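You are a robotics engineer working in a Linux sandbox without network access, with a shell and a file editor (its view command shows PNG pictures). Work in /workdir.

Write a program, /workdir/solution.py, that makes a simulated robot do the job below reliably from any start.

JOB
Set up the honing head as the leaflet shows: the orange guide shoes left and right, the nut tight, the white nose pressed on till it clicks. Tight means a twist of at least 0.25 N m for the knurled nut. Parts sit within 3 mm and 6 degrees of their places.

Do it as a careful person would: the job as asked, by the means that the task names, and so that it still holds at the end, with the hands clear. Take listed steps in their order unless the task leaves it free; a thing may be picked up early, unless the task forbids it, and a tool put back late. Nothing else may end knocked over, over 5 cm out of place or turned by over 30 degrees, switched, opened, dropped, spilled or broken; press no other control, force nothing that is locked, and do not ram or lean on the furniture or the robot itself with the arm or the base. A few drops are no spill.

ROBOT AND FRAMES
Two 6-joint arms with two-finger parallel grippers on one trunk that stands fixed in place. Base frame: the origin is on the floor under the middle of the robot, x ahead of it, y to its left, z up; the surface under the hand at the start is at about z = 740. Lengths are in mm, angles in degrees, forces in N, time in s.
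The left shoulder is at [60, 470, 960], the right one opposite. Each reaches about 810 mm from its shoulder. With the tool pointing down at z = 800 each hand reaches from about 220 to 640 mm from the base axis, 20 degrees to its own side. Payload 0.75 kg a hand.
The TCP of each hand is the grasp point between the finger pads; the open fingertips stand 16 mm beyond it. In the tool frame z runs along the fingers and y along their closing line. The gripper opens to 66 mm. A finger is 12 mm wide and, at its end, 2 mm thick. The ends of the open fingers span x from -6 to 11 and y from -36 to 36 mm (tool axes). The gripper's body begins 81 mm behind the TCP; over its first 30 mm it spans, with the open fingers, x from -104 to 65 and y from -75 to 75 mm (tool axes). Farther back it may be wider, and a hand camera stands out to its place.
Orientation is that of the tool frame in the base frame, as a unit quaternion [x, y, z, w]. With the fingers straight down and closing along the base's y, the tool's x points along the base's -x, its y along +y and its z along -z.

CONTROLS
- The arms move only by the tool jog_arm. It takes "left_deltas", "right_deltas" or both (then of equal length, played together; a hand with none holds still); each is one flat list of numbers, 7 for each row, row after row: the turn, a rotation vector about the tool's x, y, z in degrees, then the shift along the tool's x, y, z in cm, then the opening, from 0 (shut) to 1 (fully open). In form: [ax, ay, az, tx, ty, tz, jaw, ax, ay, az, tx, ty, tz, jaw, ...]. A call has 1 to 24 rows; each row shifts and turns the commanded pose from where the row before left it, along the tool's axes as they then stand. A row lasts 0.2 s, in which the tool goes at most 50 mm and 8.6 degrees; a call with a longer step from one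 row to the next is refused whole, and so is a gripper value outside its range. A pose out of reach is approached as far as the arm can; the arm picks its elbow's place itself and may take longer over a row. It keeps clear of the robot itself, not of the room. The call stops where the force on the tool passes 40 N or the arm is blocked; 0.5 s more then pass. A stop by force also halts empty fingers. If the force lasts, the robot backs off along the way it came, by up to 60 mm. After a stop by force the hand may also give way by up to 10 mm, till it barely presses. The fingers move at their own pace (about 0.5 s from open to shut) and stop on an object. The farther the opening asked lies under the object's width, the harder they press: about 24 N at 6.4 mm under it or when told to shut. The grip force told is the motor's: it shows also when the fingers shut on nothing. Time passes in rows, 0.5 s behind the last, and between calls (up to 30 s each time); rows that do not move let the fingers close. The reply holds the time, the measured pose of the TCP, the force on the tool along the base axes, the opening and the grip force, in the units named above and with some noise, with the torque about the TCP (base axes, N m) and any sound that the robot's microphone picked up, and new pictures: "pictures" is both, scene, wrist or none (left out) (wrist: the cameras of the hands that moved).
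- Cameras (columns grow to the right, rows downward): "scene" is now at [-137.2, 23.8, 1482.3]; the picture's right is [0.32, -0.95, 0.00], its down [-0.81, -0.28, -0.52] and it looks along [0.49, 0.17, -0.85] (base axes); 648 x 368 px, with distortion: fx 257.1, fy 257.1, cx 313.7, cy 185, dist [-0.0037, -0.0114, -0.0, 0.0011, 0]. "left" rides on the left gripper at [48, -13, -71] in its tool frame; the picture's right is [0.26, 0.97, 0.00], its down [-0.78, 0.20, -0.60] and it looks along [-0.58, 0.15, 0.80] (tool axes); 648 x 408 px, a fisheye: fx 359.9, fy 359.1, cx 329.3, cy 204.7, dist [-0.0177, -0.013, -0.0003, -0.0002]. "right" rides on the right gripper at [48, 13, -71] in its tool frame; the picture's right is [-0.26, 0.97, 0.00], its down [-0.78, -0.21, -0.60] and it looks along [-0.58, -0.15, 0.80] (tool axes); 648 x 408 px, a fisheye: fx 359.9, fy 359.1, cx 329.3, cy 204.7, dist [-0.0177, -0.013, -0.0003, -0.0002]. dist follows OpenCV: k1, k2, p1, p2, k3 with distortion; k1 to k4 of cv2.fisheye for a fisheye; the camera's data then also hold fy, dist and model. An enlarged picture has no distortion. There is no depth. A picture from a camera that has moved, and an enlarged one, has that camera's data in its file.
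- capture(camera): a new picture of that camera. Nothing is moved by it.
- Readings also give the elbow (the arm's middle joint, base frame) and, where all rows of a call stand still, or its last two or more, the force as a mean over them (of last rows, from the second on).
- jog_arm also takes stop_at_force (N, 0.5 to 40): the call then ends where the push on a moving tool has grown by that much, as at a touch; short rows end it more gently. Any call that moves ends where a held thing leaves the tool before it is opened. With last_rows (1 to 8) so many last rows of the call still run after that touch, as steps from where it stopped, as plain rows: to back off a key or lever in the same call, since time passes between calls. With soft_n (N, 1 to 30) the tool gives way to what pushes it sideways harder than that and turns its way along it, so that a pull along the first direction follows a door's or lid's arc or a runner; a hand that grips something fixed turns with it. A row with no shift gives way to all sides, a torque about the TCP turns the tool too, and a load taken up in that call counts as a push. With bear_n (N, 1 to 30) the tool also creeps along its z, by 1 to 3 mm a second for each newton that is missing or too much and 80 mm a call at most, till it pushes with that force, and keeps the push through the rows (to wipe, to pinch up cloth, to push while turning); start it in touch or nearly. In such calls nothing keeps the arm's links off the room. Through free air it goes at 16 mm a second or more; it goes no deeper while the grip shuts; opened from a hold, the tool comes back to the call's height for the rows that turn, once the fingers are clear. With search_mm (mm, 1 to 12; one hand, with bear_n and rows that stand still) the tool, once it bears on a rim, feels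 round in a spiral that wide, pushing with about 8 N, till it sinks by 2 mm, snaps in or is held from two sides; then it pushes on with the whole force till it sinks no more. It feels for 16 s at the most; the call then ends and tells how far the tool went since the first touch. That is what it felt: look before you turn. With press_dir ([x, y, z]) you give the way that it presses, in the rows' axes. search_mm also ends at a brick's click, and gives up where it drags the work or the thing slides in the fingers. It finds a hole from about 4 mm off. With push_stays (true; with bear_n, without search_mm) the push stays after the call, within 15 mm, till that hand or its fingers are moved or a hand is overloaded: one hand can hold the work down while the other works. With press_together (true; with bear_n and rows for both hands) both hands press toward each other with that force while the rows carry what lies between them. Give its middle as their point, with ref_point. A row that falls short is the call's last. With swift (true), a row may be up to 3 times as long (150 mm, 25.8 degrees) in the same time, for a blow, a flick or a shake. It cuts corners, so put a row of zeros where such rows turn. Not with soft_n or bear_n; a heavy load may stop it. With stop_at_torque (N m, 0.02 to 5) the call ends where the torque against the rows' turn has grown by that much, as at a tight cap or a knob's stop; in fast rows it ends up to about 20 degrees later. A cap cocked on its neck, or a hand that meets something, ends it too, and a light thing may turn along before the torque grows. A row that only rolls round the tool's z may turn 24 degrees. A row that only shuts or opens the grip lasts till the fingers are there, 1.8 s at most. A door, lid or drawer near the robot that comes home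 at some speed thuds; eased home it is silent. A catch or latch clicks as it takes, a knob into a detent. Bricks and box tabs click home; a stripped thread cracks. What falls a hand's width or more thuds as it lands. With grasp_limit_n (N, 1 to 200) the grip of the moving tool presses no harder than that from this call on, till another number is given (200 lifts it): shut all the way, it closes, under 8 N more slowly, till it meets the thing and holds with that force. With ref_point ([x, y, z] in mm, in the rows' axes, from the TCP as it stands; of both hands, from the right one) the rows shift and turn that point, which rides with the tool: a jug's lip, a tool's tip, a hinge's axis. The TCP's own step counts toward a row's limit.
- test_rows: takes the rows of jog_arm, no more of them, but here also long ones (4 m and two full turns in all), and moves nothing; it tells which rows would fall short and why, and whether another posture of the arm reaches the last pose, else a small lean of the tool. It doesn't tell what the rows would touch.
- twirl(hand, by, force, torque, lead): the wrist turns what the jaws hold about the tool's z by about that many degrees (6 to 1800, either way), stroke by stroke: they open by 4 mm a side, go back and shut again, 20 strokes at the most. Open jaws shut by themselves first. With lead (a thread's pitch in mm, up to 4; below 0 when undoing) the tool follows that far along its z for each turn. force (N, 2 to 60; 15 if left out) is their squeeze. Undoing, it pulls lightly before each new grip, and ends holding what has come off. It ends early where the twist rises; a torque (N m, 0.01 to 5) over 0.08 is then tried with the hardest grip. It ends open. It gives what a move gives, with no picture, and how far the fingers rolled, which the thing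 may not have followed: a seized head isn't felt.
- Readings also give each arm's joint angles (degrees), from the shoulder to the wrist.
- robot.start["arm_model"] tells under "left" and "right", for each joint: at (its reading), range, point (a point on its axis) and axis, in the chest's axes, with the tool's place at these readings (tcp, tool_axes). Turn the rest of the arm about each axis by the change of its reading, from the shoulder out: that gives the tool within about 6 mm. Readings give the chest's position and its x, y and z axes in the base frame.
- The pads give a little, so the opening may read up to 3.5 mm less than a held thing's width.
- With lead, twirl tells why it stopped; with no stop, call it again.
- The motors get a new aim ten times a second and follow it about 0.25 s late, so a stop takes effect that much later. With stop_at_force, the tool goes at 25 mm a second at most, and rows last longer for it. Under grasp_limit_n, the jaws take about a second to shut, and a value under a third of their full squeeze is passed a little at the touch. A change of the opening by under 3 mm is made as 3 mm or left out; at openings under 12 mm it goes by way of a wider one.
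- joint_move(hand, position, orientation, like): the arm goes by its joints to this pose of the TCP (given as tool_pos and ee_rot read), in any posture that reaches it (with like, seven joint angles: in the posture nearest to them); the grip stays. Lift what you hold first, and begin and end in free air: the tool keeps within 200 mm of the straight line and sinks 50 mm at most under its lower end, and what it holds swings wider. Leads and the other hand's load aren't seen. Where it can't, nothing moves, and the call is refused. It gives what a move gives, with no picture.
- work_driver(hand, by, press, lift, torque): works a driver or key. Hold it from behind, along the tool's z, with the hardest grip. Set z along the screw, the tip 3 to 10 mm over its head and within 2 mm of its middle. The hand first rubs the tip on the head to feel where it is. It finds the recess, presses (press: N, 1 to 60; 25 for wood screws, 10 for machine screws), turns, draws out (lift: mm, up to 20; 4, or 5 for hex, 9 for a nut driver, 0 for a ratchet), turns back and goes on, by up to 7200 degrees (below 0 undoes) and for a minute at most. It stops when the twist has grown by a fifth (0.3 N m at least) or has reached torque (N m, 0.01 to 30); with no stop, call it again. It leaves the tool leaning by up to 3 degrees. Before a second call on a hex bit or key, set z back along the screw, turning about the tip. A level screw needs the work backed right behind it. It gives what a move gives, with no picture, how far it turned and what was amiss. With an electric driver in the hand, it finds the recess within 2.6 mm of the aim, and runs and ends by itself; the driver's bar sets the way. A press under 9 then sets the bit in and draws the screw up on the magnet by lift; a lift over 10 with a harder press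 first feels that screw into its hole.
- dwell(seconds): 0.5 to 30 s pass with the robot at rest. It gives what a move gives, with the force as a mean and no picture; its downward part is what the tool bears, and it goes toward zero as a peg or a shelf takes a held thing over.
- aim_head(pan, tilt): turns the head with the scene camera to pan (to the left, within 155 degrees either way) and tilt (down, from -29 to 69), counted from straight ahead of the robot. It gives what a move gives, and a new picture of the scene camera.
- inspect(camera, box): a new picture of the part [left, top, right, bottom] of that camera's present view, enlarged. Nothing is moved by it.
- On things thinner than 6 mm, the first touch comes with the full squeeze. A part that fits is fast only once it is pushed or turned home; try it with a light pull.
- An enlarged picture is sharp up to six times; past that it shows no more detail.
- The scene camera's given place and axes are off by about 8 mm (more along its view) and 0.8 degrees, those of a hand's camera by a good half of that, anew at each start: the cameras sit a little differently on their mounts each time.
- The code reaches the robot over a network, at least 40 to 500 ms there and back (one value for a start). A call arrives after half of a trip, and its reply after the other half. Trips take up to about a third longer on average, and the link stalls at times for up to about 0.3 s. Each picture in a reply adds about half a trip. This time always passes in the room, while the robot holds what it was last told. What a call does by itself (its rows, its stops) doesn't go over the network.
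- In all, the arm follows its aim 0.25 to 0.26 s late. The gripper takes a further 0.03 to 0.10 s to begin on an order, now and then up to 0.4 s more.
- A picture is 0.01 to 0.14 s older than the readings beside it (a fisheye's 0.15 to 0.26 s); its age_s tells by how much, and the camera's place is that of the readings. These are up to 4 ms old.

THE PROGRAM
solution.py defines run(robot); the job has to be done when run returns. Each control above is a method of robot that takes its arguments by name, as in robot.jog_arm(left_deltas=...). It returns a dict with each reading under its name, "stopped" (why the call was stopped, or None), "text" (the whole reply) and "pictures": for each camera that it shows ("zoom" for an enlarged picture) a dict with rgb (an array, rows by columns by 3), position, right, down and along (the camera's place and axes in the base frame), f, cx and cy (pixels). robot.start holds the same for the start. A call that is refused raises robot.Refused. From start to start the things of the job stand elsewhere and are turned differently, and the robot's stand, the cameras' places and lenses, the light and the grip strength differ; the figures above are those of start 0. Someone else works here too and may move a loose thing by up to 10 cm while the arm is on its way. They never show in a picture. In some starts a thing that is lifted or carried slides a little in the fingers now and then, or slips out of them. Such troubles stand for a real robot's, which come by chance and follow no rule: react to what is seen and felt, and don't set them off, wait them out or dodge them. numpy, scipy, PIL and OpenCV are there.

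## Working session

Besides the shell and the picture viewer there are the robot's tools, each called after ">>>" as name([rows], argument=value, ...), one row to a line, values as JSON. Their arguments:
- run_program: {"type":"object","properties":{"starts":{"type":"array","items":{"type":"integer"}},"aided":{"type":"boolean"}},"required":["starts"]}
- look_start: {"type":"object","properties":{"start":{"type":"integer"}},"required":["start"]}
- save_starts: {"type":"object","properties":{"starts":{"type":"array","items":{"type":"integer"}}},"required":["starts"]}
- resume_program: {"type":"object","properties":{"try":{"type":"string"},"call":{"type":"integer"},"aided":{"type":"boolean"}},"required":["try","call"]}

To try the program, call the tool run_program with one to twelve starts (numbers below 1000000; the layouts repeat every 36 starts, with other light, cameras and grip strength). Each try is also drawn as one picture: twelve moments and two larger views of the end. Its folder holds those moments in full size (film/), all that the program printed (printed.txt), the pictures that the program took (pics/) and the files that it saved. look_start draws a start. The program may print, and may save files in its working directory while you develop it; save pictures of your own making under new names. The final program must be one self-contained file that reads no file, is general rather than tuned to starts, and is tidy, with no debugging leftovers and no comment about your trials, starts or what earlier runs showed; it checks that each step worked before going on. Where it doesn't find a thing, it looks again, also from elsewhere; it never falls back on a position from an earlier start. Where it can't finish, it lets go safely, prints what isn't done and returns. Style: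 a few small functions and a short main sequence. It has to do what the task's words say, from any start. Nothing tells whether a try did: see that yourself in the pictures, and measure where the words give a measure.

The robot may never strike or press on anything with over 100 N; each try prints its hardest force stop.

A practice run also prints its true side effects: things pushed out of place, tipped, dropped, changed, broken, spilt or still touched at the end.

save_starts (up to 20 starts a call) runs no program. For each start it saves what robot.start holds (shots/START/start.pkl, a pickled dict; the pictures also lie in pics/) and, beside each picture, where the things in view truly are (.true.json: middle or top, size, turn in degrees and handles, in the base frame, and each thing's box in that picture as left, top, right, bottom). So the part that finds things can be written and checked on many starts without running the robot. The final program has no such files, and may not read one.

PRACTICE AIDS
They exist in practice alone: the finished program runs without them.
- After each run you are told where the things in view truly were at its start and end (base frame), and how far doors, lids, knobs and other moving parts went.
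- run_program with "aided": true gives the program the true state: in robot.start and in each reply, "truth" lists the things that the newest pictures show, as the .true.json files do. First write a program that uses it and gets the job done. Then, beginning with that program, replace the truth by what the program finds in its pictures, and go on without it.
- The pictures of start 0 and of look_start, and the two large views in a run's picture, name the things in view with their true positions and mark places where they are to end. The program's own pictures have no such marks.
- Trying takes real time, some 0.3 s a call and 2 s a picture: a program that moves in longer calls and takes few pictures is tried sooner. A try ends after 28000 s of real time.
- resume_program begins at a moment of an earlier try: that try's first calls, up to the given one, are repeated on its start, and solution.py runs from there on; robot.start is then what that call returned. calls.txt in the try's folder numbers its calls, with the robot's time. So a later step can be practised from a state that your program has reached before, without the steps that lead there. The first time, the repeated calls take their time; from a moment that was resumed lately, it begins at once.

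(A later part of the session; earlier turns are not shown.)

```bash
cd /workdir && cat part.py cell.py
```

```text
class Part:
    """A loose part. It is held at the height hold, enters at the height entry, and belongs at seat on the stand."""

    def __init__(self, name, shape, seat, entry, hold, width, skin=None, colour=None, hue=None):
        self.name, self.shape, self.seat, self.entry = name, shape, seat, entry
        self.hold, self.width, self.skin, self.colour, self.hue = hold, width, skin, colour, hue
        self.round, self.ring = shape is not STONE, shape in (BLACK, RED, NUT)
        self.tip = [0, 0, 0] if self.round else [4.5, 0, 0]
        self.pose = self.home = None
        self.seated = False

    @property
    def middle(self):
        return apply(self.pose, self.shape.middle)

    def ends(self, T):
        return apply(T, [[0, 0, 0], [0, 0, self.shape.height]])

    def twins(self, T):
        """The poses that look the same as T, the more upright first."""
        flipped = T @ shift(z=self.shape.height) @ np.diag([1, -1, -1, 1])
        return [T] if self.shape in (CONE, NOSE) else sorted([T, flipped], key=lean)

    def grip(self, turn, tilt, hold=None):
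        """The hand's pose in the part's frame."""
        hold = self.hold if hold is None else hold
        place = [0, 0, hold] if self.round or turn % 180 else [-5.5, 0, hold - 1]
        return aim(turn, tilt, place) @ shift(z=np.interp(abs(tilt), [40, 60], [0, 3.5]))

    def grips(self, T, tilts):
        """The grips that come from above and keep off the table when the part lies at T."""
        turns = heading(T[2]) + np.arange(0, 360, 15) if self.round else range(0, 360, 90)
        middle = self.shape.middle[2]
        grips = [self.grip(turn, tilt) for turn in turns for tilt in tilts if abs(tilt) <= 55 or not self.round]
        grips += [self.grip(turn, tilt, middle) for turn in turns for tilt in tilts if abs(tilt) >= 45]
        if 90 in tilts and not self.round:
            grips += [shift(z=middle) @ spin(turn) @ pitch(90) @ spin(roll) @ shift(z=3)
                      for turn in range(0, 360, 15) for roll in (90, -90)]
        for grip in grips:
            hand = T @ grip
            sunk = self.shape.lowest(T) + 1 - fingers_shape(self.opening(grip)).lowest(hand)
            if lean(hand) > 127 and abs(hand[2, 1]) < 0.5 and sunk < 3.5:
                yield inv(T) @ shift(z=max(sunk, 0)) @ hand

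    def across(self, grip):
        """The part's width between the fingers."""
        if self.round:
            return 15.9 if self.shape is CONE and grip[2, 3] < 42 else self.width
        return (18.8, self.width, 59.4)[np.argmax(np.abs(grip[:3, 1]))]

    def opening(self, grip, gap=8):
        return min(66, self.across(grip) + 2 * gap)

    def belief(self, T, millimetres, tilt, yaw):
        return belief(millimetres, [tilt, tilt, yaw if self.shape in (STONE, SPRING) else 0.3], T[:3, :3])

    def has_colour(self, picture, T):
        change = np.log(picture.colour(apply(T, self.skin)) / self.colour)
        return np.ptp(change) < 0.35 and abs(change.mean()) < 0.45

    def attitudes(self):
        """All the ways that the part may lie, about its middle."""
        step = 480 / self.shape.span
        rolls = range(0, 360, {STONE: 45, SPRING: 120}.get(self.shape, 360))
        for slope in np.linspace(0, 180, 2 * int(60 / step) + 3):
            if slope < 91 or self.shape in (CONE, NOSE):
                for yaw in np.linspace(0, 360, int(360 * np.sin(np.radians(slope)) / step) + 1, endpoint=False):
                    yield from (spin(yaw) @ pitch(slope) @ spin(roll) @ shift(*-self.shape.middle) for roll in rolls)

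    def lies(self, T):
        return self.shape is STONE and abs(lean(T) - 90) < 25

    def flat(self, T):
        """A stone that lies at about T, turned so that it rests flat on one of its long sides."""
        side = max((0, 85, 180, -85), key=lambda angle: -polar(1, angle)[0] @ T[2, :2])
        attitude = spin(heading(T[:, 2])) @ pitch(90) @ spin(-side)
        return shift(*apply(T, self.shape.middle) - apply(attitude, self.shape.middle)) @ attitude

    def resting(self, attitude, place):
        """The pose in this attitude with the middle over a place and the lowest point on it."""
        T = shift(*place - apply(attitude, self.shape.middle)) @ attitude
        return shift(z=place[2] - self.shape.lowest(T)) @ T


def make_parts():
    """The parts, in the order of the leaflet."""
    kinds = (("guide shoe", (0.58, 0.8), (90, -90)), ("stone", (-0.26, 0.23), (30, -30, 150, -150)))
    stones = [Part(name, STONE, spin(angle + 180) @ shift(-STONE_RADIUS, 0, SLOT_FOOT), BODY_TOP, 49, 11.6, hue=hue)
              for name, hue, angles in kinds for angle in angles]
    return [Part("black ring", BLACK, shift(z=FLANGE_TOP), BODY_TOP, 4.5, 59.5, circle(27.5, 10), (0.45, 0.45, 0.46)),
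            *stones,
            Part("spring", SPRING, shift(z=SLOT_FOOT), NECK_TOP, 38, 15),
            Part("feed cone", CONE, shift(z=SPRING_TOP), NECK_TOP, 52, 10),
            Part("red ring", RED, shift(z=BODY_TOP), NECK_TOP, 4.5, 58, circle(21, 10), (1.15, 0.35, 0.28),
                 (1.14, 0.24)),
            Part("nut", NUT, shift(z=RING_TOP), NECK_TOP, 5, 39.5, circle(16, 13), (1.26, 1.02, 0.43), (0.23, 0.9)),
            Part("nose", NOSE, shift(z=NOSE_FOOT), STEM_TOP, 8, 26, circle(5, 25), (1.6, 1.55, 1.48))]


def apart(a, A, b, B):
    """About how far two shapes at their poses are from each other."""
    rough = size(apply(A, a.middle) - apply(B, b.middle)) - 0.8 * (a.span + b.span)
    if rough > 30:
        return rough
    return min(a.distance(apply(inv(A) @ B, b.cloud)), b.distance(apply(inv(B) @ A, a.cloud)))


def on_leaflet(place):
    """Whether a place lies behind the rack, where the leaflet stands with its drawings of the parts."""
    return place[0] > 655 and place[1] < 0


def search(picture, shape, yaws=(0,), accept=lambda T: True):
    """Where a shape stands on the table in front of the robot, or None."""
    found = []
    for yaw in yaws:
        guess = shift(460, 0, TABLE) @ spin(yaw)
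        for T, _ in candidates(picture, shape, guess, np.eye(3, 2) * [0.55, 1], 440, count=20 // len(yaws)):
            if accept(T):
                found.append(refine([picture], shape, T, T, T[:3, 3], belief([10, 10, 3], [0.3, 0.3, 6]), (), (2, 1, 1)))
    T, score = best(found)
    return shift(*T[:2, 3], TABLE) @ spin(heading(T[:, 0])) if score > 0.7 else None


def changes(before, after):
    """The places on the table where two pictures from the head differ."""
    a, b = (cv2.GaussianBlur(picture.tone, (0, 0), 1.0) for picture in (before, after))
    change = np.abs(b - a * np.median(b / a, axis=(0, 1))).max(2)
    mask = cv2.morphologyEx((change > 10).astype(np.uint8), cv2.MORPH_CLOSE, np.ones((7, 7)))
    _, _, stats, pixels = cv2.connectedComponentsWithStats(mask)
    eye, rays = after.T[:3, 3], [after.ray(pixel) for pixel in pixels[(stats[:, 4] > 40) & (stats[:, 4] < 6000)]]
    places = [np.r_[(eye + ray * (TABLE + 10 - eye[2]) / ray[2])[:2], TABLE] for ray in rays]
    return [place for place in places if 200 < place[0] < 780 and abs(place[1]) < 420 and not on_leaflet(place)]


def paint(picture, part, T, others=()):
    """From -1 to 1: how well the picture shows a coloured part's hue where it belongs, and only there."""
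    def hits(points, cover):
        points = np.array(list(points))
        behind = cover.hides(apply(inv(T), picture.T[:3, 3]), points, 1.2)
        points = points[picture.shows(Shape(), T, points, others) & ~behind]
        u, v = picture.project(apply(T, points))[0].round().astype(int).T
        return np.linalg.norm(picture.hue[v, u] - part.hue, axis=1) < 0.55 * size(part.hue)
    if part.hue is None:
        return 0
    if part.round:
        coloured, plain = hits(part.skin * [1, 1, 0.5], Shape()), []
    else:
        heights = np.linspace(2, 57, 7)
        coloured = hits(product((-7.5, -3.3), (-4.3, 4.3), heights), CARRIER)
        plain = hits(product((1, 7.5), (0,), heights), BLOCK)
    return (2 * sum(coloured) - len(coloured) - sum(plain)) / (len(coloured) + 4)


def likeness(picture, part, T, score, others):
    """How sure it is that the part lies at T, given the score of its edges; zero where it can't lie so."""
    floor, middle = part.shape.lowest(T) - TABLE, apply(T, part.shape.middle)
    gaps = [(apart(part.shape, T, shape, at), shape, at) for shape, at in others]
    alone = min(near for near, _, _ in gaps) > 6
    if floor < -10 or floor > 10 and alone or on_leaflet(middle):
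        return 0
    for near, shape, at in gaps:
        slotted = shape is (HOLDER if part.round else RACK) and lean(part.twins(T)[0]) < 35
        if near < -6 and not slotted or size(apply(at, shape.middle) - middle) < 13 and not part.ring:
            return 0
    shown = min(1, 1.6 * len(picture.visible(part.shape, T, others)[0]) / part.shape.usual)
    askew = alone and (14 < lean(T) % 90 < 76 or part.lies(T) and size(gap(T, part.flat(T))[3:]) > 0.1)
    along = abs(unit(middle - picture.T[:3, 3]) @ T[:3, 2])
    endwise = part.shape.height > 40 and np.interp(along, [0.954, 0.993], [0, 1])
    edgewise = part.ring and np.interp(along, [0.1, 0.25], [1, 0])
    return score * shown + 0.3 * (paint(picture, part, T, others) - endwise - edgewise) - 0.12 * askew


def spot(picture, part, place, others):
    """The part's pose, however it lies, near a place; and how sure that is."""
    shape, dice = part.shape, np.random.default_rng(0)

    def fit(poses, widths):
        fits = [refine([picture], shape, T, T, apply(T, shape.middle), part.belief(T, 6, 10, 20), others, widths)
                for T in poses]
        return sorted(((T, likeness(picture, part, T, score, others)) for T, score in fits), key=lambda f: -f[1])

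    def shaken(T):
        middle = apply(T, shape.middle)
        shake = np.r_[dice.normal(0, 6) * unit(middle - picture.T[:3, 3]), dice.normal(0, 0.12, 3)]
        T = twist(shake, middle) @ T @ spin(dice.choice([0, 0, 0, 30, -30, 180]))
        return part.flat(T) @ shift(z=dice.normal(0, 4)) if part.lies(T) and dice.random() < 0.6 else T
    starts = [start for attitude in part.attitudes()
              for start in candidates(picture, shape, part.resting(attitude, place + [0, 0, 4]), np.eye(3, 2), 56)]
    starts = sorted(starts, key=lambda start: -start[1] - 0.15 * paint(picture, part, start[0]))[:120]
    for turn, tilt in [(0, 0), *product(range(0, 360, 90), (8, 16, 28))] if part.home is not None else ():
        T = part.home @ spin(turn) @ pitch(tilt) @ spin(-turn)
        starts += candidates(picture, shape, T, np.eye(3, 2), 12, others, 1)
    fits = fit([T for T, _ in fit([T for T, _ in starts], (8, 4, 2))[:20]], (3, 2, 1.5, 1))[:3]
    for _ in range(3):
        fits += fit([shaken(T) for T, _ in fits for _ in range(12)], (6, 3, 2, 1.5, 1))
        fits = sorted(fits, key=lambda f: -f[1])[:3]
    return best(fits)


HEAD_VIEWS = ((0, 50), (0, 57), (14, 53), (-14, 53), (0, 44))


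class Cell:
    """The robot, and what it knows about the things in front of it."""

    def __init__(self, robot):
        self.robot = robot
        self.left, self.right = self.arms = Arm(robot, "left"), Arm(robot, "right")
        self.stand = self.rack = self.holder = self.before = None
        self.parts, self.dice = make_parts(), np.random.default_rng(0)

    def things(self, *but):
        fixed = [(STAND, self.stand), (RACK, self.rack), (HOLDER, self.holder)]
        loose = [(part.shape, part.pose) for part in self.parts if part not in but]
        return [(shape, T) for shape, T in fixed + loose if T is not None and shape not in but]

    def clearance(self, hand, opening, part):
        """How near the open gripper comes to anything but the part."""
        near = [apart(a, hand, b, T) for a in (fingers_shape(round(opening)), PALM) for b, T in self.things(part)]
        x, _, z = apply(hand, PALM.cloud).T
        return min(*near, z.min() - TABLE - 6, np.maximum(x - PLATFORM_FRONT, z - PLATFORM_TOP).min() - 10)

    def ease(self, arm, part, T, grip):
        """How easily a hand gets at a part that lies at T; below zero it comes too near something."""
        hand = T @ grip
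        way = [hand, hand @ shift(z=-90), shift(z=45) @ hand]
        room = arm.room(*way)
        if room < 0:
            return room - 100
        return min(room, *[1.5 * self.clearance(at, part.opening(grip), part) - 3 for at in way], 20)

    def travel(self, arm, goal, load=None):
        """Go up, across and down. A load is carried no higher than it needs to be."""
        def clear(hand):
            near = [apart(load.shape, hand @ arm.held, *thing) for thing in self.things(load)]
            return min(*near, self.clearance(hand, arm.width, load), load.shape.lowest(hand @ arm.held) - TABLE) > 10
        start, stride = arm.hand, 20 if load else 35
        for height in range(40, 251, 15) if load else [210]:
            A, B = (arm.within_reach(shift(z=max(lift, TABLE + height - T[2, 3])) @ T)
                    for T, lift in ((start, 0), (goal, 15 if load else 0)))
            via = [A, *arm.detour(A, B), B]
            if load and all(clear(shift(z=-12) @ T) for leg in zip(via, via[1:]) for T in rows_between(*leg, 15)):
                break
        for T in via:
            if all(size(gap(T, end)[:3]) > 6 or size(gap(T, end)[3:]) > 0.1 for end in (start, goal)):
                arm.move(T, stride, hold=0)
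        arm.move(goal, stride)

    def park(self, arm):
        side = np.sign(arm.shoulder[1])
        goal = aim(-10 * side, 0, [280, 440 * side, TABLE + 210])
        if size(arm.hand[:3, 3] - goal[:3, 3]) > 40:
            self.travel(arm, goal)

    def overview(self, pan, tilt):
        """The table as the head sees it, with the arms out of the way."""
        for arm in self.arms:
            self.park(arm)
        view = self.robot.aim_head(pan=pan, tilt=tilt)["pictures"]["scene"]
        half = view["f"] * np.array([0.46, 0.28])
        centre = np.array([view["cx"], view["cy"]])
        box = [int(x) for x in np.r_[centre - half, centre + half]]
        return Picture(self.robot.inspect(camera="scene", box=box)["pictures"]["zoom"])

    def scan(self, view=HEAD_VIEWS[0]):
        """See where the rings, the nut and the nose stand on the table now; gives the picture."""
        picture = self.overview(*view)
        for part in self.parts:
            def accept(T):
                free = all(apart(part.shape, shift(z=3) @ T, *thing) > -3 for thing in self.things(part))
                return part.has_colour(picture, T) and free and not on_leaflet(T[:3, 3])
            T = search(picture, part.shape, accept=accept) if part.colour and not part.seated else None
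            if T is not None:
                part.pose = T
        return picture

    def viewpoints(self, place, part):
        """Two poses of a hand, far apart, from which its camera sees most of a place."""
        points, views = place + np.r_[circle(8, 6), circle(24, 6)], []
        for arm, azimuth, tilt in product(self.arms, range(-135, 136, 15), (0, 12, 24, 36)):
            T = aim(azimuth, tilt, place) @ shift(x=32, z=-125)
            if arm.room(T) > 5 and self.clearance(T, 66, part) > 20:
                eye = (T @ arm.eye)[:3, 3]
                hidden = [shape.hides(apply(inv(at), eye), apply(inv(at), points), 0) for shape, at in self.things(part)]
                views.append((np.any(hidden, axis=0).mean() + 0.003 * tilt + 0.06 * self.dice.random(), azimuth, arm, T))
        views.sort(key=lambda view: view[0])
        return [view[2:] for view in views[:1] + [view for view in views if abs(view[1] - views[0][1]) >= 60][:1]]

    def find(self, part):
        """Look for a part that has slipped or been moved, wherever the table has changed; False if it isn't found."""
        last = part.middle
        places = sorted(changes(self.before, self.scan()), key=lambda place: size(place - last))[:4]
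        for place in (part.middle, last):
            if all(size((place - other)[:2]) > 25 for other in places):
                places.append(np.r_[place[:2], TABLE])
        if size((last - self.stand[:3, 3])[:2]) < 100:
            places.insert(0, apply(self.stand, [0, 0, part.entry if part.shape is not NOSE else NECK_TOP]))
        finds = []
        views = [(k, place, *view) for place in places for k, view in enumerate(self.viewpoints(place, part))]
        for _, place, arm, goal in sorted(views, key=lambda view: view[0]):
            self.park(self.other(arm))
            arm.jaw = 66
            self.travel(arm, goal)
            self.orient(arm, place)
            finds.append(spot(arm.picture([place], 80), part, place, self.things(part)))
            if finds[-1][1] > (0.88 if part.hue else 0.68):
                break
        T, sureness = best(finds)
        if sureness > 0.5:
            part.pose = part.twins(T)[0]
        return sureness > 0.5

    def other(self, arm):
        return self.right if arm is self.left else self.left

    def orient(self, arm, place):
        """Learn where the hand truly is from the rack or the holder, if one is by the place that it looks at."""
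        for shape, T in ((RACK, self.rack), (HOLDER, self.holder)):
            if shape.distance(apply(inv(T), [np.r_[place[:2], TABLE]])) < 25:
                return arm.sight(arm.picture([np.r_[place[:2], TABLE + 24]], 85), shape, T, self.things(shape))
        return False

    def view(self, arm, points):
        """A picture of the stand and of some points by it, which also tells where the hand truly is; or None."""
        picture, other = arm.picture([*points, apply(self.stand, [0, 0, 60])], 42), self.other(arm)
        picture.cover += [(fingers_shape(other.width), other.hand), (PALM, other.hand)]
        firm = [part for part in self.parts if part.seated and part.round and part.shape is not SPRING]
        head = Assembly([(STAND, np.eye(4))] + [(part.shape, part.seat) for part in firm])
        return picture if arm.sight(picture, head, self.stand, self.things(STAND, *firm)) else None

    def match(self, picture, part, guess, about, information, radius):
        """The part's pose within radius of a guess, and its score; its colour has to show."""
        others = self.things(part)
        T, score = locate([picture], part.shape, guess, about, information, radius, others,
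                          depths=(-radius / 2, 0, radius / 2))
        return T, score + 0.4 * min(0, paint(picture, part, T, others))

    def look(self, arm, part, radius):
        """See where a part that isn't in the hand lies."""
        picture = arm.picture(part.ends(part.pose), part.width / 2 + radius + 10)
        information = part.belief(part.pose, radius / 2, *((1, 5) if lean(part.pose) < 4 else (5, 8)))
        T, score = best(self.match(picture, part, part.pose @ spin(turn), part.middle, information, radius)
                        for turn in (range(0, 360, 45) if part.shape is SPRING else [0]))
        if part.lies(T):
            guesses = [part.flat(T) @ shift(z=z) for z in range(-15, 16, 5)]
            T, score = best([(T, score - 0.05)] + [
                self.match(picture, part, guess, part.middle, belief(radius / 2, [1, 1, 8]), min(radius, 14))
                for guess in guesses])
        if score < (0.42 if part.shape is SPRING else 0.48):
            raise Trouble(f"the {part.name} isn't where it was")
        part.pose = T

    def fit_held(self, picture, arm, part):
        """The pose of the part in an arm's fingers, where it may have slid or swung; None if it doesn't show."""
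        hand, fits = arm.hand, []
        for swings, radius in (((0,), 5), ((-24, -12, 0, 12, 24), 14), ((-60, -48, -36, 36, 48, 60), 14)):
            guesses = [hand @ pitch(swing) @ arm.held for swing in swings]
            fits += [self.match(picture, part, T, hand[:3, 3], part.belief(T, radius / 2, 3, 3), radius) for T in guesses]
            T, score = best(fits)
            if score > (0.6 if part.round else 0.7):
                break
        return T if score > 0.5 else None

    def look_held(self, arm, part):
        """See how the part sits in the fingers; False if it doesn't show there."""
        T = self.fit_held(arm.picture(part.ends(arm.hand @ arm.held), part.width / 2 + 15), arm, part)
        if T is not None:
            arm.held, part.pose = inv(arm.hand) @ T, T
        return T is not None

    def watch(self, part):
        """Measure the part in the left hand against the stand, with both hands' cameras."""
        left, fits = self.left, []
        for arm in self.arms:
            part.pose = left.hand @ left.held
            picture = self.view(arm, part.ends(part.pose))
            T = self.fit_held(picture, left, part) if picture else None
            if T is not None:
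                fits.append((picture, T))
                left.held = inv(left.hand) @ fuse(fits, part.tip)
        if not fits:
            raise Trouble(f"the {part.name} isn't seen over the stand")
        part.pose = left.hand @ left.held

    def beside(self, azimuth, distance, tilt, height):
        """A pose of a hand that faces the stand from some distance."""
        return shift(*self.stand[:3, 3]) @ spin(azimuth) @ aim(0, tilt, [-distance, 0, height])

    def vantage(self, lefts):
        """Bring the right hand's camera to where it sees the stand and is clear of these poses of the left hand."""
        def merit(view):
            azimuth, distance = view
            T = self.beside(azimuth, distance, 25, 200)
            near = min(apart(a, T, b, hand) for a in (PALM, fingers_shape(66))
                       for b in (PALM, fingers_shape(40)) for hand in lefts)
            return min(near - 25, 2 * self.right.room(T) - 10, 0) - 0.05 * distance - 0.05 * abs(azimuth - 60), T
        self.right.jaw = 66
        goal, _ = best(merit(view)[::-1] for view in product((45, 60, 75, 90, 105), (125, 150, 175, 200)))
        self.travel(self.right, goal @ shift(z=-30))
        self.right.move(goal)

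    def height_over_seat(self, part, arms):
        """How far over its seat the part is seen to stand on the stand; None if it isn't seen there."""
        seat = part.pose = self.stand @ part.seat
        pictures = [picture for picture in (self.view(arm, part.ends(seat)) for arm in arms) if picture]
        others, rim = self.things(part), part.entry - part.seat[2, 3]

        def fit(guesses, slack, widths):
            return best(refine(pictures, part.shape, T, T, T[:3, 3], part.belief(T, slack, 2 * slack, 2), others, widths)
                        for T in guesses)
        T, score = fit([seat @ shift(z=z) for z in np.arange(0, rim + 2, 2)], 1, (3, 2, 1))
        if part.ring and score < 0.6:
            cocked = [seat @ shift(z=rim + z) @ spin(turn) @ pitch(tilt)
                      for z, turn, tilt in product((-6, 0), range(0, 360, 45), (10, 22))]
            T, score = best([(T, score), fit(cocked, 4, (12, 8, 4, 2, 1))])
        if score < (0.45 if part.round else 0.58) or sum(paint(p, part, T, others) for p in pictures) < -0.2:
            return None
        part.pose = T
        return T[2, 3] - seat[2, 3]
```

```bash
cd /workdir && cat kin.py vis.py shapes.py
```

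```text
from contextlib import suppress
from functools import cached_property, lru_cache
from itertools import combinations, product

import cv2
import numpy as np
from scipy.spatial import ConvexHull
from scipy.spatial.transform import Rotation


def rot(vector):
    return cv2.Rodrigues(np.array(vector, float))[0]


def rotvec(R):
    return Rotation.from_matrix(R).as_rotvec()


def ortho(M):
    u, _, v = np.linalg.svd(M)
    return u @ v


def pose(R, position):
    T = np.eye(4)
    T[:3, :3], T[:3, 3] = R, position
    return T


def inv(T):
    return pose(T[:3, :3].T, -T[:3, :3].T @ T[:3, 3])


def apply(T, points):
    return np.asarray(points, float) @ T[:3, :3].T + T[:3, 3]


def shift(x=0.0, y=0.0, z=0.0):
    return pose(np.eye(3), [x, y, z])


def spin(degrees):
    return pose(rot([0, 0, np.radians(degrees)]), [0, 0, 0])


def pitch(degrees):
    return pose(rot([0, np.radians(degrees), 0]), [0, 0, 0])


def twist(x, about):
    """The motion that shifts by x[:3] and turns by x[3:] about a point."""
    R = rot(x[3:])
    return pose(R, about + x[:3] - R @ about)


def moved(T, x):
    return twist(x, T[:3, 3]) @ T


def gap(A, B):
    """The shift and turn that take pose A to pose B."""
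    return np.r_[B[:3, 3] - A[:3, 3], rotvec(B[:3, :3] @ A[:3, :3].T)]


def polar(r, degrees):
    a = np.radians(degrees)
    return np.c_[r * np.cos(a), r * np.sin(a)]


def circle(r, z):
    return np.c_[polar(r, np.arange(0, 360, 15)), np.full(24, z)]


def heading(v):
    return np.degrees(np.arctan2(v[1], v[0]))


def lean(T):
    return np.degrees(np.arccos(np.clip(T[2, 2], -1, 1)))


def aim(azimuth, tilt, position=(0, 0, 0)):
    """A hand that points down, tilted toward the azimuth, and closes across it."""
    return shift(*position) @ spin(azimuth) @ pitch(180 - tilt)


def size(v):
    return np.linalg.norm(v)


def unit(v):
    return v / np.maximum(np.linalg.norm(v, axis=-1, keepdims=True), 1e-9)


class Shape:
    """A thing's sharp edges, round outlines and convex solids, in its own frame."""

    def __init__(self, spacing=1.0):
        self.spacing = spacing
        self.points, self.tangents = np.zeros((0, 3)), np.zeros((0, 3))
        self.limbs, self.wires, self.solids = [], [], []

    def count(self, length):
        """How many points stand for a straight edge; long edges get fewer for their length."""
        return int(np.sqrt(8 * length) / self.spacing + 1.37)

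    def line(self, *corners):
        corners = np.array(corners, float)
        for a, b in zip(corners, corners[1:]):
            length = np.linalg.norm(b - a)
            n = self.count(length)
            self.points = np.r_[self.points, a + np.outer((np.arange(n) + 0.5) / n, b - a)]
            self.tangents = np.r_[self.tangents, np.tile((b - a) / length, (n, 1))]

    def arc(self, r, z, start=0, end=360):
        n = max(2, int(np.radians(end - start) * r / self.spacing + 0.37))
        a = start + (np.arange(n) + 0.5) / n * (end - start)
        self.points = np.r_[self.points, np.c_[polar(r, a), np.full(n, z)]]
        self.tangents = np.r_[self.tangents, np.c_[polar(1, a + 90), np.zeros(n)]]

    def solid(self, corners):
        faces = ConvexHull(corners).equations
        self.solids.append(faces[np.unique(faces.round(3), axis=0, return_index=True)[1]])

    def block(self, lower, upper, edges=True):
        """A convex solid between two outlines with matching corners."""
        self.solid(np.r_[lower, upper])
        if edges:
            self.line(*lower, lower[0])
            self.line(*upper, upper[0])
            for a, b in zip(lower, upper):
                self.line(a, b)

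    def box(self, x0, x1, y0, y1, z0, z1, edges=True):
        self.block(*[[(x0, y0, z), (x1, y0, z), (x1, y1, z), (x0, y1, z)] for z in (z0, z1)], edges)

    def soft_box(self, x0, x1, y0, y1, z0, z1, r):
        """A box whose edges are rounded to the radius r."""
        corners = np.array(list(product((x0 + r, x1 - r), (y0 + r, y1 - r), (z0 + r, z1 - r))))
        for a, b in combinations(corners, 2):
            if (a != b).sum() == 1:
                outward = np.sign(a - corners.mean(0)) * (a == b)
                self.wires.append((np.linspace(a, b, self.count(size(b - a))), r, outward))
        ways = unit(np.array([way for way in product((-1, 0, 1), repeat=3) if 0 < np.abs(way).sum() < 3]))
        self.solids.append(np.c_[ways, -(corners @ ways.T).max(0) - 0.95 * r])

    def round(self, r0, z0, r1, z1, rims=(0, 1)):
        """A cylinder or cone about z."""
        self.limbs.append((r0, z0, r1, z1))
        for k in rims:
            self.arc(*((r0, z0), (r1, z1))[k])
        self.solid(np.r_[circle(r0, z0), circle(r1, z1)])

    def ring(self, *profile):
        """A convex profile of (r, z), turned about z; its first side is the outer wall."""
        self.limbs.append((*profile[0], *profile[1]))
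        inner = min(r for r, _ in profile)
        for r, z in profile:
            self.arc(r, z)
        for a in np.arange(0, 360, 20)[:, None] + [0, 10, 20]:
            self.solid(np.vstack([np.c_[polar(r * (1.012 if r < inner + 2 else 1), a), [z] * 3] for r, z in profile]))

    def edges(self, eye):
        """Points and directions of all edges, with the outlines as seen from eye."""
        points, tangents = [self.points], [self.tangents]
        for r0, z0, r1, z1 in self.limbs:
            r = r0 + (r1 - r0) * (eye[2] - z0) / (z1 - z0)
            c = r / max(np.hypot(*eye[:2]), 1e-6)
            n = self.count(z1 - z0)
            for side in (-1, 1) if abs(c) < 1 else ():
                u = polar(1, np.degrees(np.arctan2(eye[1], eye[0]) + side * np.arccos(c)))[0]
                a, b = np.r_[r0 * u, z0], np.r_[r1 * u, z1]
                points.append(a + np.outer((np.arange(n) + 0.5) / n, b - a))
                tangents.append(np.tile((b - a) / np.linalg.norm(b - a), (n, 1)))
        for middle, radius, outward in self.wires:
            along = unit(np.gradient(middle, axis=0))
            across = unit(np.cross(along, middle - eye))
            for way in (across, -across):
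                keep = (way * outward > -1e-3).all(1)
                points.append((middle + radius * way)[keep])
                tangents.append(along[keep])
        return np.vstack(points), np.vstack(tangents)

    @cached_property
    def cloud(self):
        return np.vstack([self.edges(np.array([500.0, 200, 500]))[0], *[wire[0] for wire in self.wires]])

    @cached_property
    def usual(self):
        """How many edge points show from a usual side."""
        eye = np.array([120.0, 100, 130])
        return np.sum(~self.hides(eye, self.edges(eye)[0], -0.12))

    @cached_property
    def middle(self):
        return (self.cloud.min(0) + self.cloud.max(0)) / 2

    @cached_property
    def height(self):
        return self.cloud[:, 2].max()

    @cached_property
    def span(self):
        return np.ptp(self.cloud, axis=0).max()

    def lowest(self, T):
        return (self.cloud @ T[2, :3]).min() + T[2, 3]

    def distance(self, points):
        """About how far the nearest of some points is from this shape."""
        return min([(points @ faces[:, :3].T + faces[:, 3]).max(1).min() for faces in self.solids] or [np.inf])

    def hides(self, eye, points, margin):
        """Which points lie behind this shape, grown by margin."""
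        hidden = np.zeros(len(points), bool)
        for faces in self.solids:
            at_eye = faces[:, :3] @ eye + faces[:, 3] - margin
            rate = (points - eye) @ faces[:, :3].T
            t = -at_eye / np.where(np.abs(rate) < 1e-9, 1e-9, rate)
            enter = np.where(rate < -1e-9, t, 0).max(1)
            hidden |= enter < np.minimum(np.where(rate < -1e-9, 1, t).min(1), 1)
        return hidden


class Assembly(Shape):
    """Several shapes, each at its pose."""

    def __init__(self, members):
        super().__init__()
        self.members = members

    def edges(self, eye):
        seen = [(*shape.edges(apply(inv(T), eye)), T) for shape, T in self.members]
        return np.vstack([apply(T, p) for p, _, T in seen]), np.vstack([t @ T[:3, :3].T for _, t, T in seen])

    def hides(self, eye, points, margin):
        return np.any([shape.hides(apply(inv(T), eye), apply(inv(T), points), margin)
                       for shape, T in self.members], axis=0)


def camera_pose(data):
    return pose(ortho(np.c_[data["right"], data["down"], data["along"]]), data["position"])


class Picture:
    """An enlarged picture; T is its camera's pose and cover what may hide things in it."""

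    def __init__(self, data):
        self.rgb = np.asarray(data["rgb"])
        self.T = camera_pose(data)
        self.f, self.centre = data["f"], np.array([data["cx"], data["cy"]])
        self.tone = cv2.GaussianBlur(16 * np.sqrt(self.rgb.astype(np.float32) + 4), (0, 0), 0.9)
        self.cover, self.fields = [], {}

    def project(self, points):
        v = apply(inv(self.T), points)
        return self.centre + self.f * v[:, :2] / np.maximum(v[:, 2:], 1), v

    def ray(self, pixel):
        return self.T[:3, :3] @ np.r_[(pixel - self.centre) / self.f, 1]

    def inside(self, pixels, border=3):
        return ((pixels > border) & (pixels < np.array(self.rgb.shape[1::-1]) - 1 - border)).all(1)

    def normals(self, points, tangents):
        along = self.project(points + 0.1 * tangents)[0] - self.project(points)[0]
        length = np.linalg.norm(along, axis=1, keepdims=True)
        return along[:, ::-1] * [1, -1] / np.maximum(length, 1e-9)

    def shows(self, shape, T, points, others=()):
        """Which points of a shape, given in its own frame, this picture can show."""
        eye, world = self.T[:3, 3], apply(T, points)
        keep = self.inside(self.project(world)[0]) & ~shape.hides(apply(inv(T), eye), points, -0.12)
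        for other, at in [*self.cover, *others]:
            keep[keep] = ~other.hides(apply(inv(at), eye), apply(inv(at), world[keep]), 0.3)
        return keep

    def visible(self, shape, T, others=()):
        """The shape's edge points and their directions, as far as this picture can show them."""
        points, tangents = shape.edges(apply(inv(T), self.T[:3, 3]))
        keep = self.shows(shape, T, points, others)
        return points[keep], tangents[keep]

    def edge_field(self, scale):
        """Strength and doubled direction of the edges that show at a scale of so many pixels."""
        if scale not in self.fields:
            tone = cv2.GaussianBlur(self.tone, (0, 0), 0.4 * scale)
            gx, gy = (cv2.Sobel(tone, cv2.CV_32F, *d) * (scale / 8) for d in ((1, 0), (0, 1)))
            xx, xy, yy = (gx * gx).sum(2), (gx * gy).sum(2), (gy * gy).sum(2)
            field = np.dstack([xx - yy, 2 * xy]) / (xx + yy + 16)[..., None]
            self.fields[scale] = cv2.GaussianBlur(field, (0, 0), 0.8 * scale)
        return self.fields[scale]

    @cached_property
    def background(self):
        return np.median(self.rgb[::4, ::4], axis=(0, 1))

    @cached_property
    def hue(self):
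        """Red over green and green over blue, as logarithms."""
        return -np.diff(np.log(cv2.GaussianBlur(self.rgb, (0, 0), 1) + 4.0))

    def colour(self, points):
        """The colour at some points, as a multiple of the table's."""
        pixels = self.project(points)[0]
        u, v = pixels[self.inside(pixels)].round().astype(int).T
        return (np.median(self.rgb[v, u], axis=0) + 4) / (self.background + 4) if len(u) else np.ones(3)

    def steps(self, pixels, normals, reach, count=5):
        """Offsets and strengths of the clearest steps of colour across each edge point."""
        offsets = np.arange(-reach - 1, reach + 2)
        profile = 0
        for side in (-2, 0, 2):
            at = (pixels + side * normals[:, ::-1] * [1, -1])[:, None] + offsets[:, None] * normals[:, None]
            profile = profile + cv2.remap(self.tone, at.astype(np.float32), None, cv2.INTER_LINEAR,
                                          borderMode=cv2.BORDER_REPLICATE)
        slope = np.linalg.norm(profile[:, 2:] - profile[:, :-2], axis=2) / 6
        a, b, c = slope[:, :-2], slope[:, 1:-1], slope[:, 2:]
        peak = np.where((b > a) & (b >= c), b, 0)
        where = offsets[2:-2] + np.clip(0.5 * (a - c) / np.minimum(a - 2 * b + c, -1e-6), -0.5, 0.5)
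        best = np.argsort(-peak, axis=1)[:, :count]
        peak = np.take_along_axis(peak, best, 1) ** 2
        return np.take_along_axis(where, best, 1), peak / (peak + 9)


def belief(sigma_mm, sigma_degrees, axes=np.eye(3)):
    """Information matrix of a pose that is known this well along and about the given axes."""
    sigma = np.r_[np.broadcast_to(sigma_mm, 3), np.radians(np.broadcast_to(sigma_degrees, 3))]
    B = np.kron(np.eye(2), axes)
    return B @ np.diag(sigma ** -2.0) @ B.T


def refine(pictures, shape, T, guess, about, information, others=(), widths=(8, 4, 2, 1)):
    """Pull the shape's edges onto those in the pictures; gives its pose and how well it fits."""
    local = apply(inv(guess), about)
    score = 0.0
    for width in widths:
        seen = []
        for picture in pictures:
            points, tangents = picture.visible(shape, T, others)
            if len(points) > 5:
                pixels = picture.project(apply(T, points))[0]
                normals = picture.normals(apply(T, points), tangents @ T[:3, :3].T)
                where, strength = picture.steps(pixels, normals, int(2.5 * width) + 4)
                seen.append((picture, points, normals, (pixels * normals).sum(1)[:, None] + where, strength))
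        if not seen:
            return T, 0.0
        for _ in range(6):
            centre = apply(T, local)
            H = information.copy()
            g = information @ np.r_[about - centre, rotvec(guess[:3, :3] @ T[:3, :3].T)]
            matches = []
            for picture, points, normals, where, strength in seen:
                world = apply(T, points)
                pixels, v = picture.project(world)
                miss = where - (pixels * normals).sum(1)[:, None]
                like = strength * np.exp(-0.5 * (miss / width) ** 2)
                share = like / (like.sum(1, keepdims=True) + 0.15)
                slope = np.c_[normals, -(normals * v[:, :2]).sum(1) / v[:, 2]] * picture.f / v[:, 2:]
                slope = slope @ picture.T[:3, :3].T
                J = np.c_[slope, np.cross(world - centre, slope)]
                weight = min(1, 100 / len(points)) / width ** 2
                H += weight * (J.T * share.sum(1)) @ J
                g += weight * J.T @ (share * miss).sum(1)
                matches.append((strength * np.exp(-0.5 * (miss / 1.5) ** 2)).max(1))
            T = twist(np.linalg.solve(H, g), centre) @ T
        score = np.concatenate(matches).mean()
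    return T, score


def candidates(picture, shape, T, axes, radius, others=(), count=2):
    """Poses, shifted by up to radius (mm) along two axes, at which the shape's edges match best, with their votes."""
    points, tangents = picture.visible(shape, T, others)
    if len(points) < 10:
        return []
    every = len(points) // 150 + 1
    world = apply(T, points[::every])
    normals = picture.normals(world, tangents[::every] @ T[:3, :3].T)
    pixel = picture.project(world)[1][:, 2].mean() / picture.f
    step = max(pixel, min(radius / 30, 2.0))
    n = int(radius / step)
    field = picture.edge_field(round(4 * step / pixel) / 4)
    P = np.c_[picture.f * np.eye(3, 2), [*picture.centre, 1]] @ inv(picture.T)[:3]
    votes = 0
    for point, (a, b) in zip(world - n * step * axes.sum(1), normals):
        H = np.c_[step * P[:, :3] @ axes, P @ [*point, 1]]
        seen = cv2.warpPerspective(field, H, (2 * n + 1,) * 2, flags=cv2.WARP_INVERSE_MAP)
        votes = votes + seen[..., 0] * float(a * a - b * b) + seen[..., 1] * float(2 * a * b)
    rows, columns = np.nonzero((votes == cv2.dilate(votes, np.ones((5, 5)))) & (votes > 0))
    best = np.argsort(-votes[rows, columns])[:count]
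    return [(shift(*axes @ (step * (np.array([column, row]) - n))) @ T, votes[row, column] / len(world))
            for row, column in zip(rows[best], columns[best])]


def best(fits):
    return max(fits, key=lambda fit: fit[1], default=(None, 0.0))


def locate(pictures, shape, guess, about, information, radius, others=(), turns=(0,), depths=(0,)):
    """The best fit of a shape that lies within radius of the guess, and its score."""
    starts = [(guess, 0)]
    for picture, turn, depth in product(pictures, turns, depths):
        sight = unit(about - picture.T[:3, 3])
        T = twist(np.r_[depth * sight, np.radians(turn) * sight], about) @ guess
        starts += candidates(picture, shape, T, picture.T[:3, :2], radius, others, 2 if len(depths) == 1 else 1)
    fits = [refine(pictures, shape, T, guess, about, information, others, (4, 2)) for T, _ in starts]
    fits.sort(key=lambda fit: -fit[1])
    return best(refine(pictures, shape, T, guess, about, information, others, (2.5, 1.5, 1)) for T, _ in fits[:3])


def fuse(fits, point):
    """The pose that agrees best with those seen from several cameras, each unsure of depth."""
    first, H, g = fits[0][1], np.zeros((6, 6)), np.zeros(6)
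    for picture, T in fits:
        sight = unit(apply(T, point) - picture.T[:3, 3])
        weight = belief([2, 0.35, 0.35], [0.7, 2, 2], np.linalg.svd(sight[:, None])[0])
        H += weight
        g += weight @ gap(first @ shift(*point), T @ shift(*point))
    return twist(np.linalg.solve(H, g), apply(first, point)) @ first


TABLE, PLATFORM_TOP, PLATFORM_FRONT = 740.0, 890.0, 150.0
FLANGE_TOP, SLOT_FOOT, BODY_TOP, NECK_TOP = 41.5, 51.7, 111.5, 133.9
SPRING_TOP, RING_TOP, THREAD_TOP, NOSE_FOOT, STEM_TOP = 97.2, 121.4, 127.4, 145.2, 158.7
STONE_RADIUS, PITCH = 23.6, 1.5


def stand_shape():
    """The bolted plate with the slotted body; the origin lies on the table, on the body's axis."""
    s = Shape(1.5)
    s.box(-44.1, 44.1, -60.1, 60.1, 0, 9.6)
    for x in (-34, 34):
        for y in (-49.1, 49.1):
            corners = polar(5.66, np.arange(0, 360, 60)) + [x, y]
            s.block(np.c_[corners, [9.6] * 6], np.c_[corners, [14.15] * 6])
    s.round(21.55, 9.6, 21.55, 34, rims=(0,))
    s.round(30.8, 34, 30.8, 40.1)
    s.round(24.55, 40.1, 24.55, BODY_TOP, rims=(0,))
    s.round(11.7, BODY_TOP, 11.7, NECK_TOP - 1, rims=(1,))
    s.arc(8.35, NECK_TOP - 0.8)
    half = np.array([(24.3, 3.45, 52), (24.3, 3.45, BODY_TOP), (18.6, 3.45, BODY_TOP),
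                     (18.6, 5.42, BODY_TOP), (13.55, 5.42, BODY_TOP)])
    for angle in range(30, 360, 60):
        s.arc(24.55, BODY_TOP, angle + 8.1, angle + 51.9)
        s.line(*apply(spin(angle), np.r_[half, half[::-1] * [1, -1, 1]]))
    return s


def stone_shape(block=True, carrier=True):
    """A stone or shoe, standing on its origin: a coloured block on a steel carrier whose T-head is toward +x."""
    s = Shape()
    if block:
        s.soft_box(-9.1, -1.74, -5.88, 5.88, 0, 59.4, 0.88)
    if carrier:
        s.box(-2.25, 5.95, -2.85, 2.85, 0.3, 59.1)
        s.soft_box(5.45, 9.6, -4.86, 4.86, 0.05, 59.35, 0.8)
    return s


def rack_shape():
    s = Shape(1.5)
    s.box(-17.9, 17.9, -130, 130, 0, 20)
    for y in POCKETS:
        s.line(*[(a * 10.4, y + b * 6.9, 20) for a, b in ((1, 1), (1, -1), (-1, -1), (-1, 1), (1, 1))])
    return s


def ring_shape(outer, inner, height, edge, chamfer):
    s = Shape()
    s.ring((outer, edge), (outer, height - edge), (outer - edge, height), (inner + chamfer, height),
           (inner, height - chamfer), (inner, chamfer), (inner + chamfer, 0), (outer - edge, 0))
    return s


def holder_shape():
    s = Shape()
    s.box(-20.2, 20.2, -45.6, 45.6, 0, 30)
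    for y in HOLES:
        s.line(*np.c_[polar(8.7, np.arange(0, 361, 10)) + [0, y], [30] * 37])
    return s


def spring_shape():
    s = Shape()
    turns = np.linspace(-4.225, 4.225, 250)
    heights = np.interp(turns, [-3.775, 3.775], [0.9, 44.6])
    s.wires.append((np.c_[polar(6.41, 360 * turns), heights], 0.95, 0))
    return s


def cone_shape():
    s = Shape()
    s.round(4.96, 0, 7.94, 11.84, rims=(0,))
    for lower, upper in (((7.94, 11.84), (7.94, 45.63)), ((7.94, 45.63), (7.44, 46.13)),
                         ((4.95, 46.13), (4.95, 60.5)), ((4.95, 60.5), (3.96, 61.5))):
        s.round(*lower, *upper, rims=(1,))
    return s


def nose_shape():
    s = Shape()
    s.round(13, 0, 13, 17.5)
    s.round(13, 17.5, 7, 25.55, rims=(1,))
    s.arc(5.05, 0)
    s.arc(6.35, 0)
    return s


@lru_cache
def fingers_shape(width):
    """Both fingers; the origin lies midway between their tips."""
    s = Shape()
    for side in (-1, 1):
        tip, root = ([(x, side * (width / 2 + y), z) for x, y in ((x0, y0), (x1, y0), (x1, y1), (x0, y1))]
                     for x0, x1, y0, y1, z in ((-5, 5, 0, 1.65, 0), (-26.2, 17.1, 6, 27.6, -60)))
        s.block(tip, root, edges=False)
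        s.line(root[0], *tip[:3], root[2])
    return s


def palm_shape():
    """The gripper's body and its camera, in the same frame as the fingers."""
    s = Shape(8)
    s.box(-109, 60, -75, 75, -127, -97)
    s.box(30, 62, -35, 35, -97, -77)
    s.box(-50, 50, -50, 50, -260, -127)
    return s


POCKETS, HOLES = np.arange(112.5, -113, -45), (-22.4, 22.4)
STAND, STONE, RACK, HOLDER = stand_shape(), stone_shape(), rack_shape(), holder_shape()
BLOCK, CARRIER = stone_shape(carrier=False), stone_shape(block=False)
BLACK, RED = ring_shape(29.65, 25.13, 10, 0.5, 1.2), ring_shape(28.73, 12.14, 9.94, 0.48, 1.49)
NUT = ring_shape(19.72, 12.06, 12.92, 0.28, 1.18)
SPRING, CONE, NOSE, PALM = spring_shape(), cone_shape(), nose_shape(), palm_shape()
```

```bash
cd /workdir && cat dbg.py; ls runs | tail -30
```

```text
import time, pickle, os
import builtins
_out = open('log.txt', 'w', buffering=1)
say = builtins.print
def print(*a): builtins.print(*a, file=_out)
np.set_printoptions(precision=2, suppress=True, linewidth=200)
_locate, _count = locate, [0]
def overlay(pic, items):
    im = (255 * (pic.rgb / 255) ** 0.7).astype(np.uint8)
    for (shape, T, others), c in zip(items, [(255, 0, 255), (0, 255, 255), (255, 255, 0)] * 5):
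        P, _ = pic.visible(shape, T, others)
        for u in pic.project(apply(T, P))[0] if len(P) else []:
            cv2.circle(im, tuple(int(a) for a in np.round(u * 16)), 13, c, -1, cv2.LINE_AA, 4)
    return im
def locate(pictures, shape, guess, about, information, radius, others=(), turns=(0,), depths=(0,)):
    t = time.process_time()
    T, score = _locate(pictures, shape, guess, about, information, radius, others, turns, depths)
    _count[0] += 1
    name = next((k for k, v in globals().items() if v is shape), 'HEAD' if isinstance(shape, Assembly) else '?')
    print(f'  L{_count[0]} {name} s={score:.2f} r={radius:.0f} d={apply(T @ inv(guess), about) - about} w={np.degrees(gap(guess, T)[3:])} {time.process_time() - t:.1f}s')
    pickle.dump(dict(name=name, T=T, guess=guess, members=[(next(k for k, v in globals().items() if v is a), b) for a, b in getattr(shape, 'members', [])], pics=[dict(T=p.T, k=p.k, h=int(p.rgb.sum()), cover=[(getattr(a, 'width', None), b) for a, b in p.cover]) for p in pictures],
                     others=[(next(k for k, v in globals().items() if v is a), b) for a, b in others]), open(f'L{_count[0]:03d}.pkl', 'wb'))
    for k, pic in enumerate(pictures):
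        cv2.imwrite(f'L{_count[0]:03d}{"abc"[k]}.jpg', overlay(pic, [(shape, T, others)])[..., ::-1], [1, 88])
    return T, score
_jog = Arm.jog
VERBOSE = [False]
LOG = []
def jog(self, path, hold=2, **options):
    c0, r0, s0 = self.command, self.read, self.slack
    try: r = _jog(self, path, hold, **options)
    except Stopped as e:
        print(f"    {self.side[0]} #{self.robot.n} STOPPED at {self.hand[:3, 3].round(1)} F {self.reply[self.side + '_wrist_force']} w {self.width}", e); raise
    for l in r['text'].splitlines():
        if l.startswith('heard'): print('   HEARD', self.robot.n, l)
    c = (path or [c0])[-1]
    LOG.append(dict(side=self.side, t=r['t'], c0=c0, c=c, r0=r0, read=self.read, q=self.joints, s0=s0, n=len(path), F=r[self.side + '_wrist_force'], M=r[self.side + '_moment'], w=self.width))
    if r['stopped'] or VERBOSE[0]:
        print(f"    {self.side[0]} #{self.robot.n} at {self.hand[:3, 3].round(1)} cmd {gap(c0, c)[:3].round(1)} s {(self.slack / PLAY).round(1)} F {r[self.side + '_wrist_force']} {self.push} w {self.width}", r['stopped'] or '')
    return r
Arm.jog = jog
_settle = Arm.settle
def settle(self, goal, *a, **k):
    t = self.reply['t']; n = self.robot.n
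    ok = _settle(self, goal, *a, **k)
    g = gap(self.hand, goal)
    print(f"  settle {self.side[0]} {ok} calls {self.robot.n - n} #{self.robot.n} miss {g[:3]} {np.degrees(g[3:]).round(1)} q {self.joints.round()}")
    return ok
Arm.settle = settle
_lower = Arm.lower
def lower(self, goal, *a, **k):
    n = self.robot.n
    ok = _lower(self, goal, *a, **k)
    g = gap(self.hand, goal)
    print(f"  lower {self.side[0]} {ok} calls {self.robot.n - n} #{self.robot.n} miss {g[:3]} {np.degrees(g[3:]).round(1)} push {self.push}")
    return ok
Arm.lower = lower
class Counting:
    def __init__(s, robot): s._r = robot; s.n = 0; s.start = robot.start; s.Refused = robot.Refused; s.truth = {}
    def __getattr__(s, name):
        def f(**k):
            s.n += 1
            r = getattr(s._r, name)(**k); s.last = r
            return r
        return f
def truth(robot, name):
    t = robot.start['truth']
    return [x for x in (t if isinstance(t, list) else t['things']) if x['name'] == name]
def plain(o):
    return {k: v for k, v in o.__dict__.items() if v is None or isinstance(v, (np.ndarray, float, int, bool, str))}
def checkpoint(cell, tag):
    st = {k: v for k, v in cell.robot.start.items() if k != 'pictures'}
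    st['pictures'] = {k: {a: b for a, b in v.items() if a != 'rgb'} for k, v in cell.robot.start['pictures'].items()}
    d = dict(n=cell.robot.n, start=st, cell=plain(cell), arms=[plain(a) for a in cell.arms], parts=[plain(p) for p in cell.parts])
    pickle.dump(d, open(f'ck_{tag}.pkl', 'wb')); print('CHECKPOINT', tag, 'call', cell.robot.n, 't', cell.robot.last['t'] if 't' in cell.robot.last else '')
def restore(robot, blob):
    import base64, zlib
    d = pickle.loads(zlib.decompress(base64.b64decode(blob)))
    now = robot.start; robot.start = d['start']; robot.n = d['n']
    cell = Cell(robot); cell.__dict__.update(d['cell'])
    for a, s in zip(cell.arms, d['arms']): a.__dict__.update(s); a.reply = now
    for q, p in zip(cell.parts, d['parts']):
        q.pose, q.fixture, q.seated = p['pose'], p['fixture'], p['seated']
    return cell
_init, _k = Picture.__init__, [0]
def init(self, data):
    _init(self, data); self.k = _k[0]; _k[0] += 1
Picture.__init__ = init
_fs = fingers_shape
def fingers_shape(width):
    s = _fs(width); s.width = width; return s

import traceback
def desc(T): return f"{T[:3,3].round(1)} az {heading(T[:,2]):.0f} t {180-lean(T):.0f} {'low' if T[2,0]<0 else 'up'}"
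CELL = [None]
def traced(f, before=None, after=None):
    def g(*a, **k):
        n = CELL[0].robot.n if CELL[0] else 0
        if before: print(f'>{f.__name__} #{n}', before(*a, **k))
        t = time.process_time()
        r = f(*a, **k)
        if after: print(f'<{f.__name__} #{CELL[0].robot.n}', after(r, *a, **k), f'{time.process_time() - t:.0f}s')
        return r
    return g
pick = traced(pick, lambda c, a, p, g: f"{p.name} {a.side} part {p.middle.round(1)} lean {lean(p.pose):.0f} hand {desc(p.pose @ g)} g{180 - lean(g):.0f} e{c.ease(a, p, p.pose, g):.0f}",
              lambda r, c, a, p, g: f"w {a.width} F {a.reply[a.side + '_grasp_force']} held {inv(a.held)[:3, 3]} {np.degrees(gap(g, inv(a.held))[3:])}")
free_place = traced(free_place, None, lambda T, c, a, p: f"{T[0][:3, 3].round()} lean {lean(T[0]):.0f} rest {lean(T[1]):.0f} hand {desc(T[0] @ inv(a.held))}")
set_down = traced(set_down, None, lambda r, c, a, p: p.middle)
thread = traced(thread, lambda c, p: p.name, lambda r, c, p: '')
press = traced(press, lambda c, p, f: f"{p.name} {f}")
wrench = traced(wrench, None, lambda r, a, w: f"{r:.2f}")
Cell.height_over_seat = traced(Cell.height_over_seat, None, lambda r, c, p, arms: f"{p.name} {r} {gap(c.stand @ p.seat, p.pose)[:3]} lean {lean(p.pose):.1f}")
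def _w(r, c, p):
    g = gap(c.stand @ p.seat, p.pose); return f"{apply(inv(c.stand @ p.seat) @ p.pose, p.tip) - p.tip - [0, 0, p.entry - p.seat[2, 3]]} {np.degrees(g[3:5])}"
Cell.watch = traced(Cell.watch, None, _w)
Cell.find = traced(Cell.find, lambda c, p: f"{p.name} {p.middle}", lambda r, c, p: f"{r} {p.middle} lean {lean(p.pose):.0f}")
Cell.scan = traced(Cell.scan, None, lambda r, c, *a: [None if p.pose is None else p.pose[:2, 3].round().tolist() for p in c.parts if p.colour and not p.seated])
changes = traced(changes, None, lambda r, a, b: [p[:2].round().tolist() for p in r])
def _s(r, picture, part, place, others):
    _count[0] += 1; T = r[0]
    cv2.imwrite(f'S{_count[0]:03d}.jpg', overlay(picture, [(part.shape, T, others)])[..., ::-1], [1, 88])
    pickle.dump(dict(k=CELL[0].parts.index(part), place=place, home=part.home, T=T, pics=[dict(T=picture.T, k=picture.k, h=int(picture.rgb.sum()), cover=[(getattr(a, 'width', None), b) for a, b in picture.cover])],
                     others=[(next(k for k, v in globals().items() if v is a), b) for a, b in others]), open(f'S{_count[0]:03d}.pkl', 'wb'))
    return f"S{_count[0]} place {place.round()} sure {r[1]:.2f} at {apply(T, part.shape.middle).round()} lean {lean(T):.0f}"
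spot = traced(spot, None, _s)
_mount = mount
def mount(cell, part):
    print('MOUNT', part.name, cell.robot.n); _mount(cell, part); checkpoint(cell, f'done{cell.parts.index(part)}')
_cinit = Cell.__init__
def cinit(self, robot):
    CELL[0] = self; _cinit(self, robot)
Cell.__init__ = cinit
_run = run
def run(robot):
    VERBOSE[0] = True
    try: _run(Counting(robot))
    except Exception:
        print('CRASH', traceback.format_exc()); raise
    finally:
        _out.flush(); say(''.join(l for l in open('log.txt') if l.startswith(('At the', 'Giving', 'Not fitted', 'The honing', 'FORCED'))), 'calls', CELL[0].robot.n)
028_start8
029_start10
029_start11
029_start12
029_start13
030_start14
030_start15
030_start16
030_start17
031_start18
031_start19
031_start36
031_start37
031_start40
031_start41
031_start43
031_start47
032_start40
033_start38
033_start39
033_start42
033_start44
033_start45
033_start46
033_start48
033_start49
033_start50
033_start51
033_start52
033_start53
```

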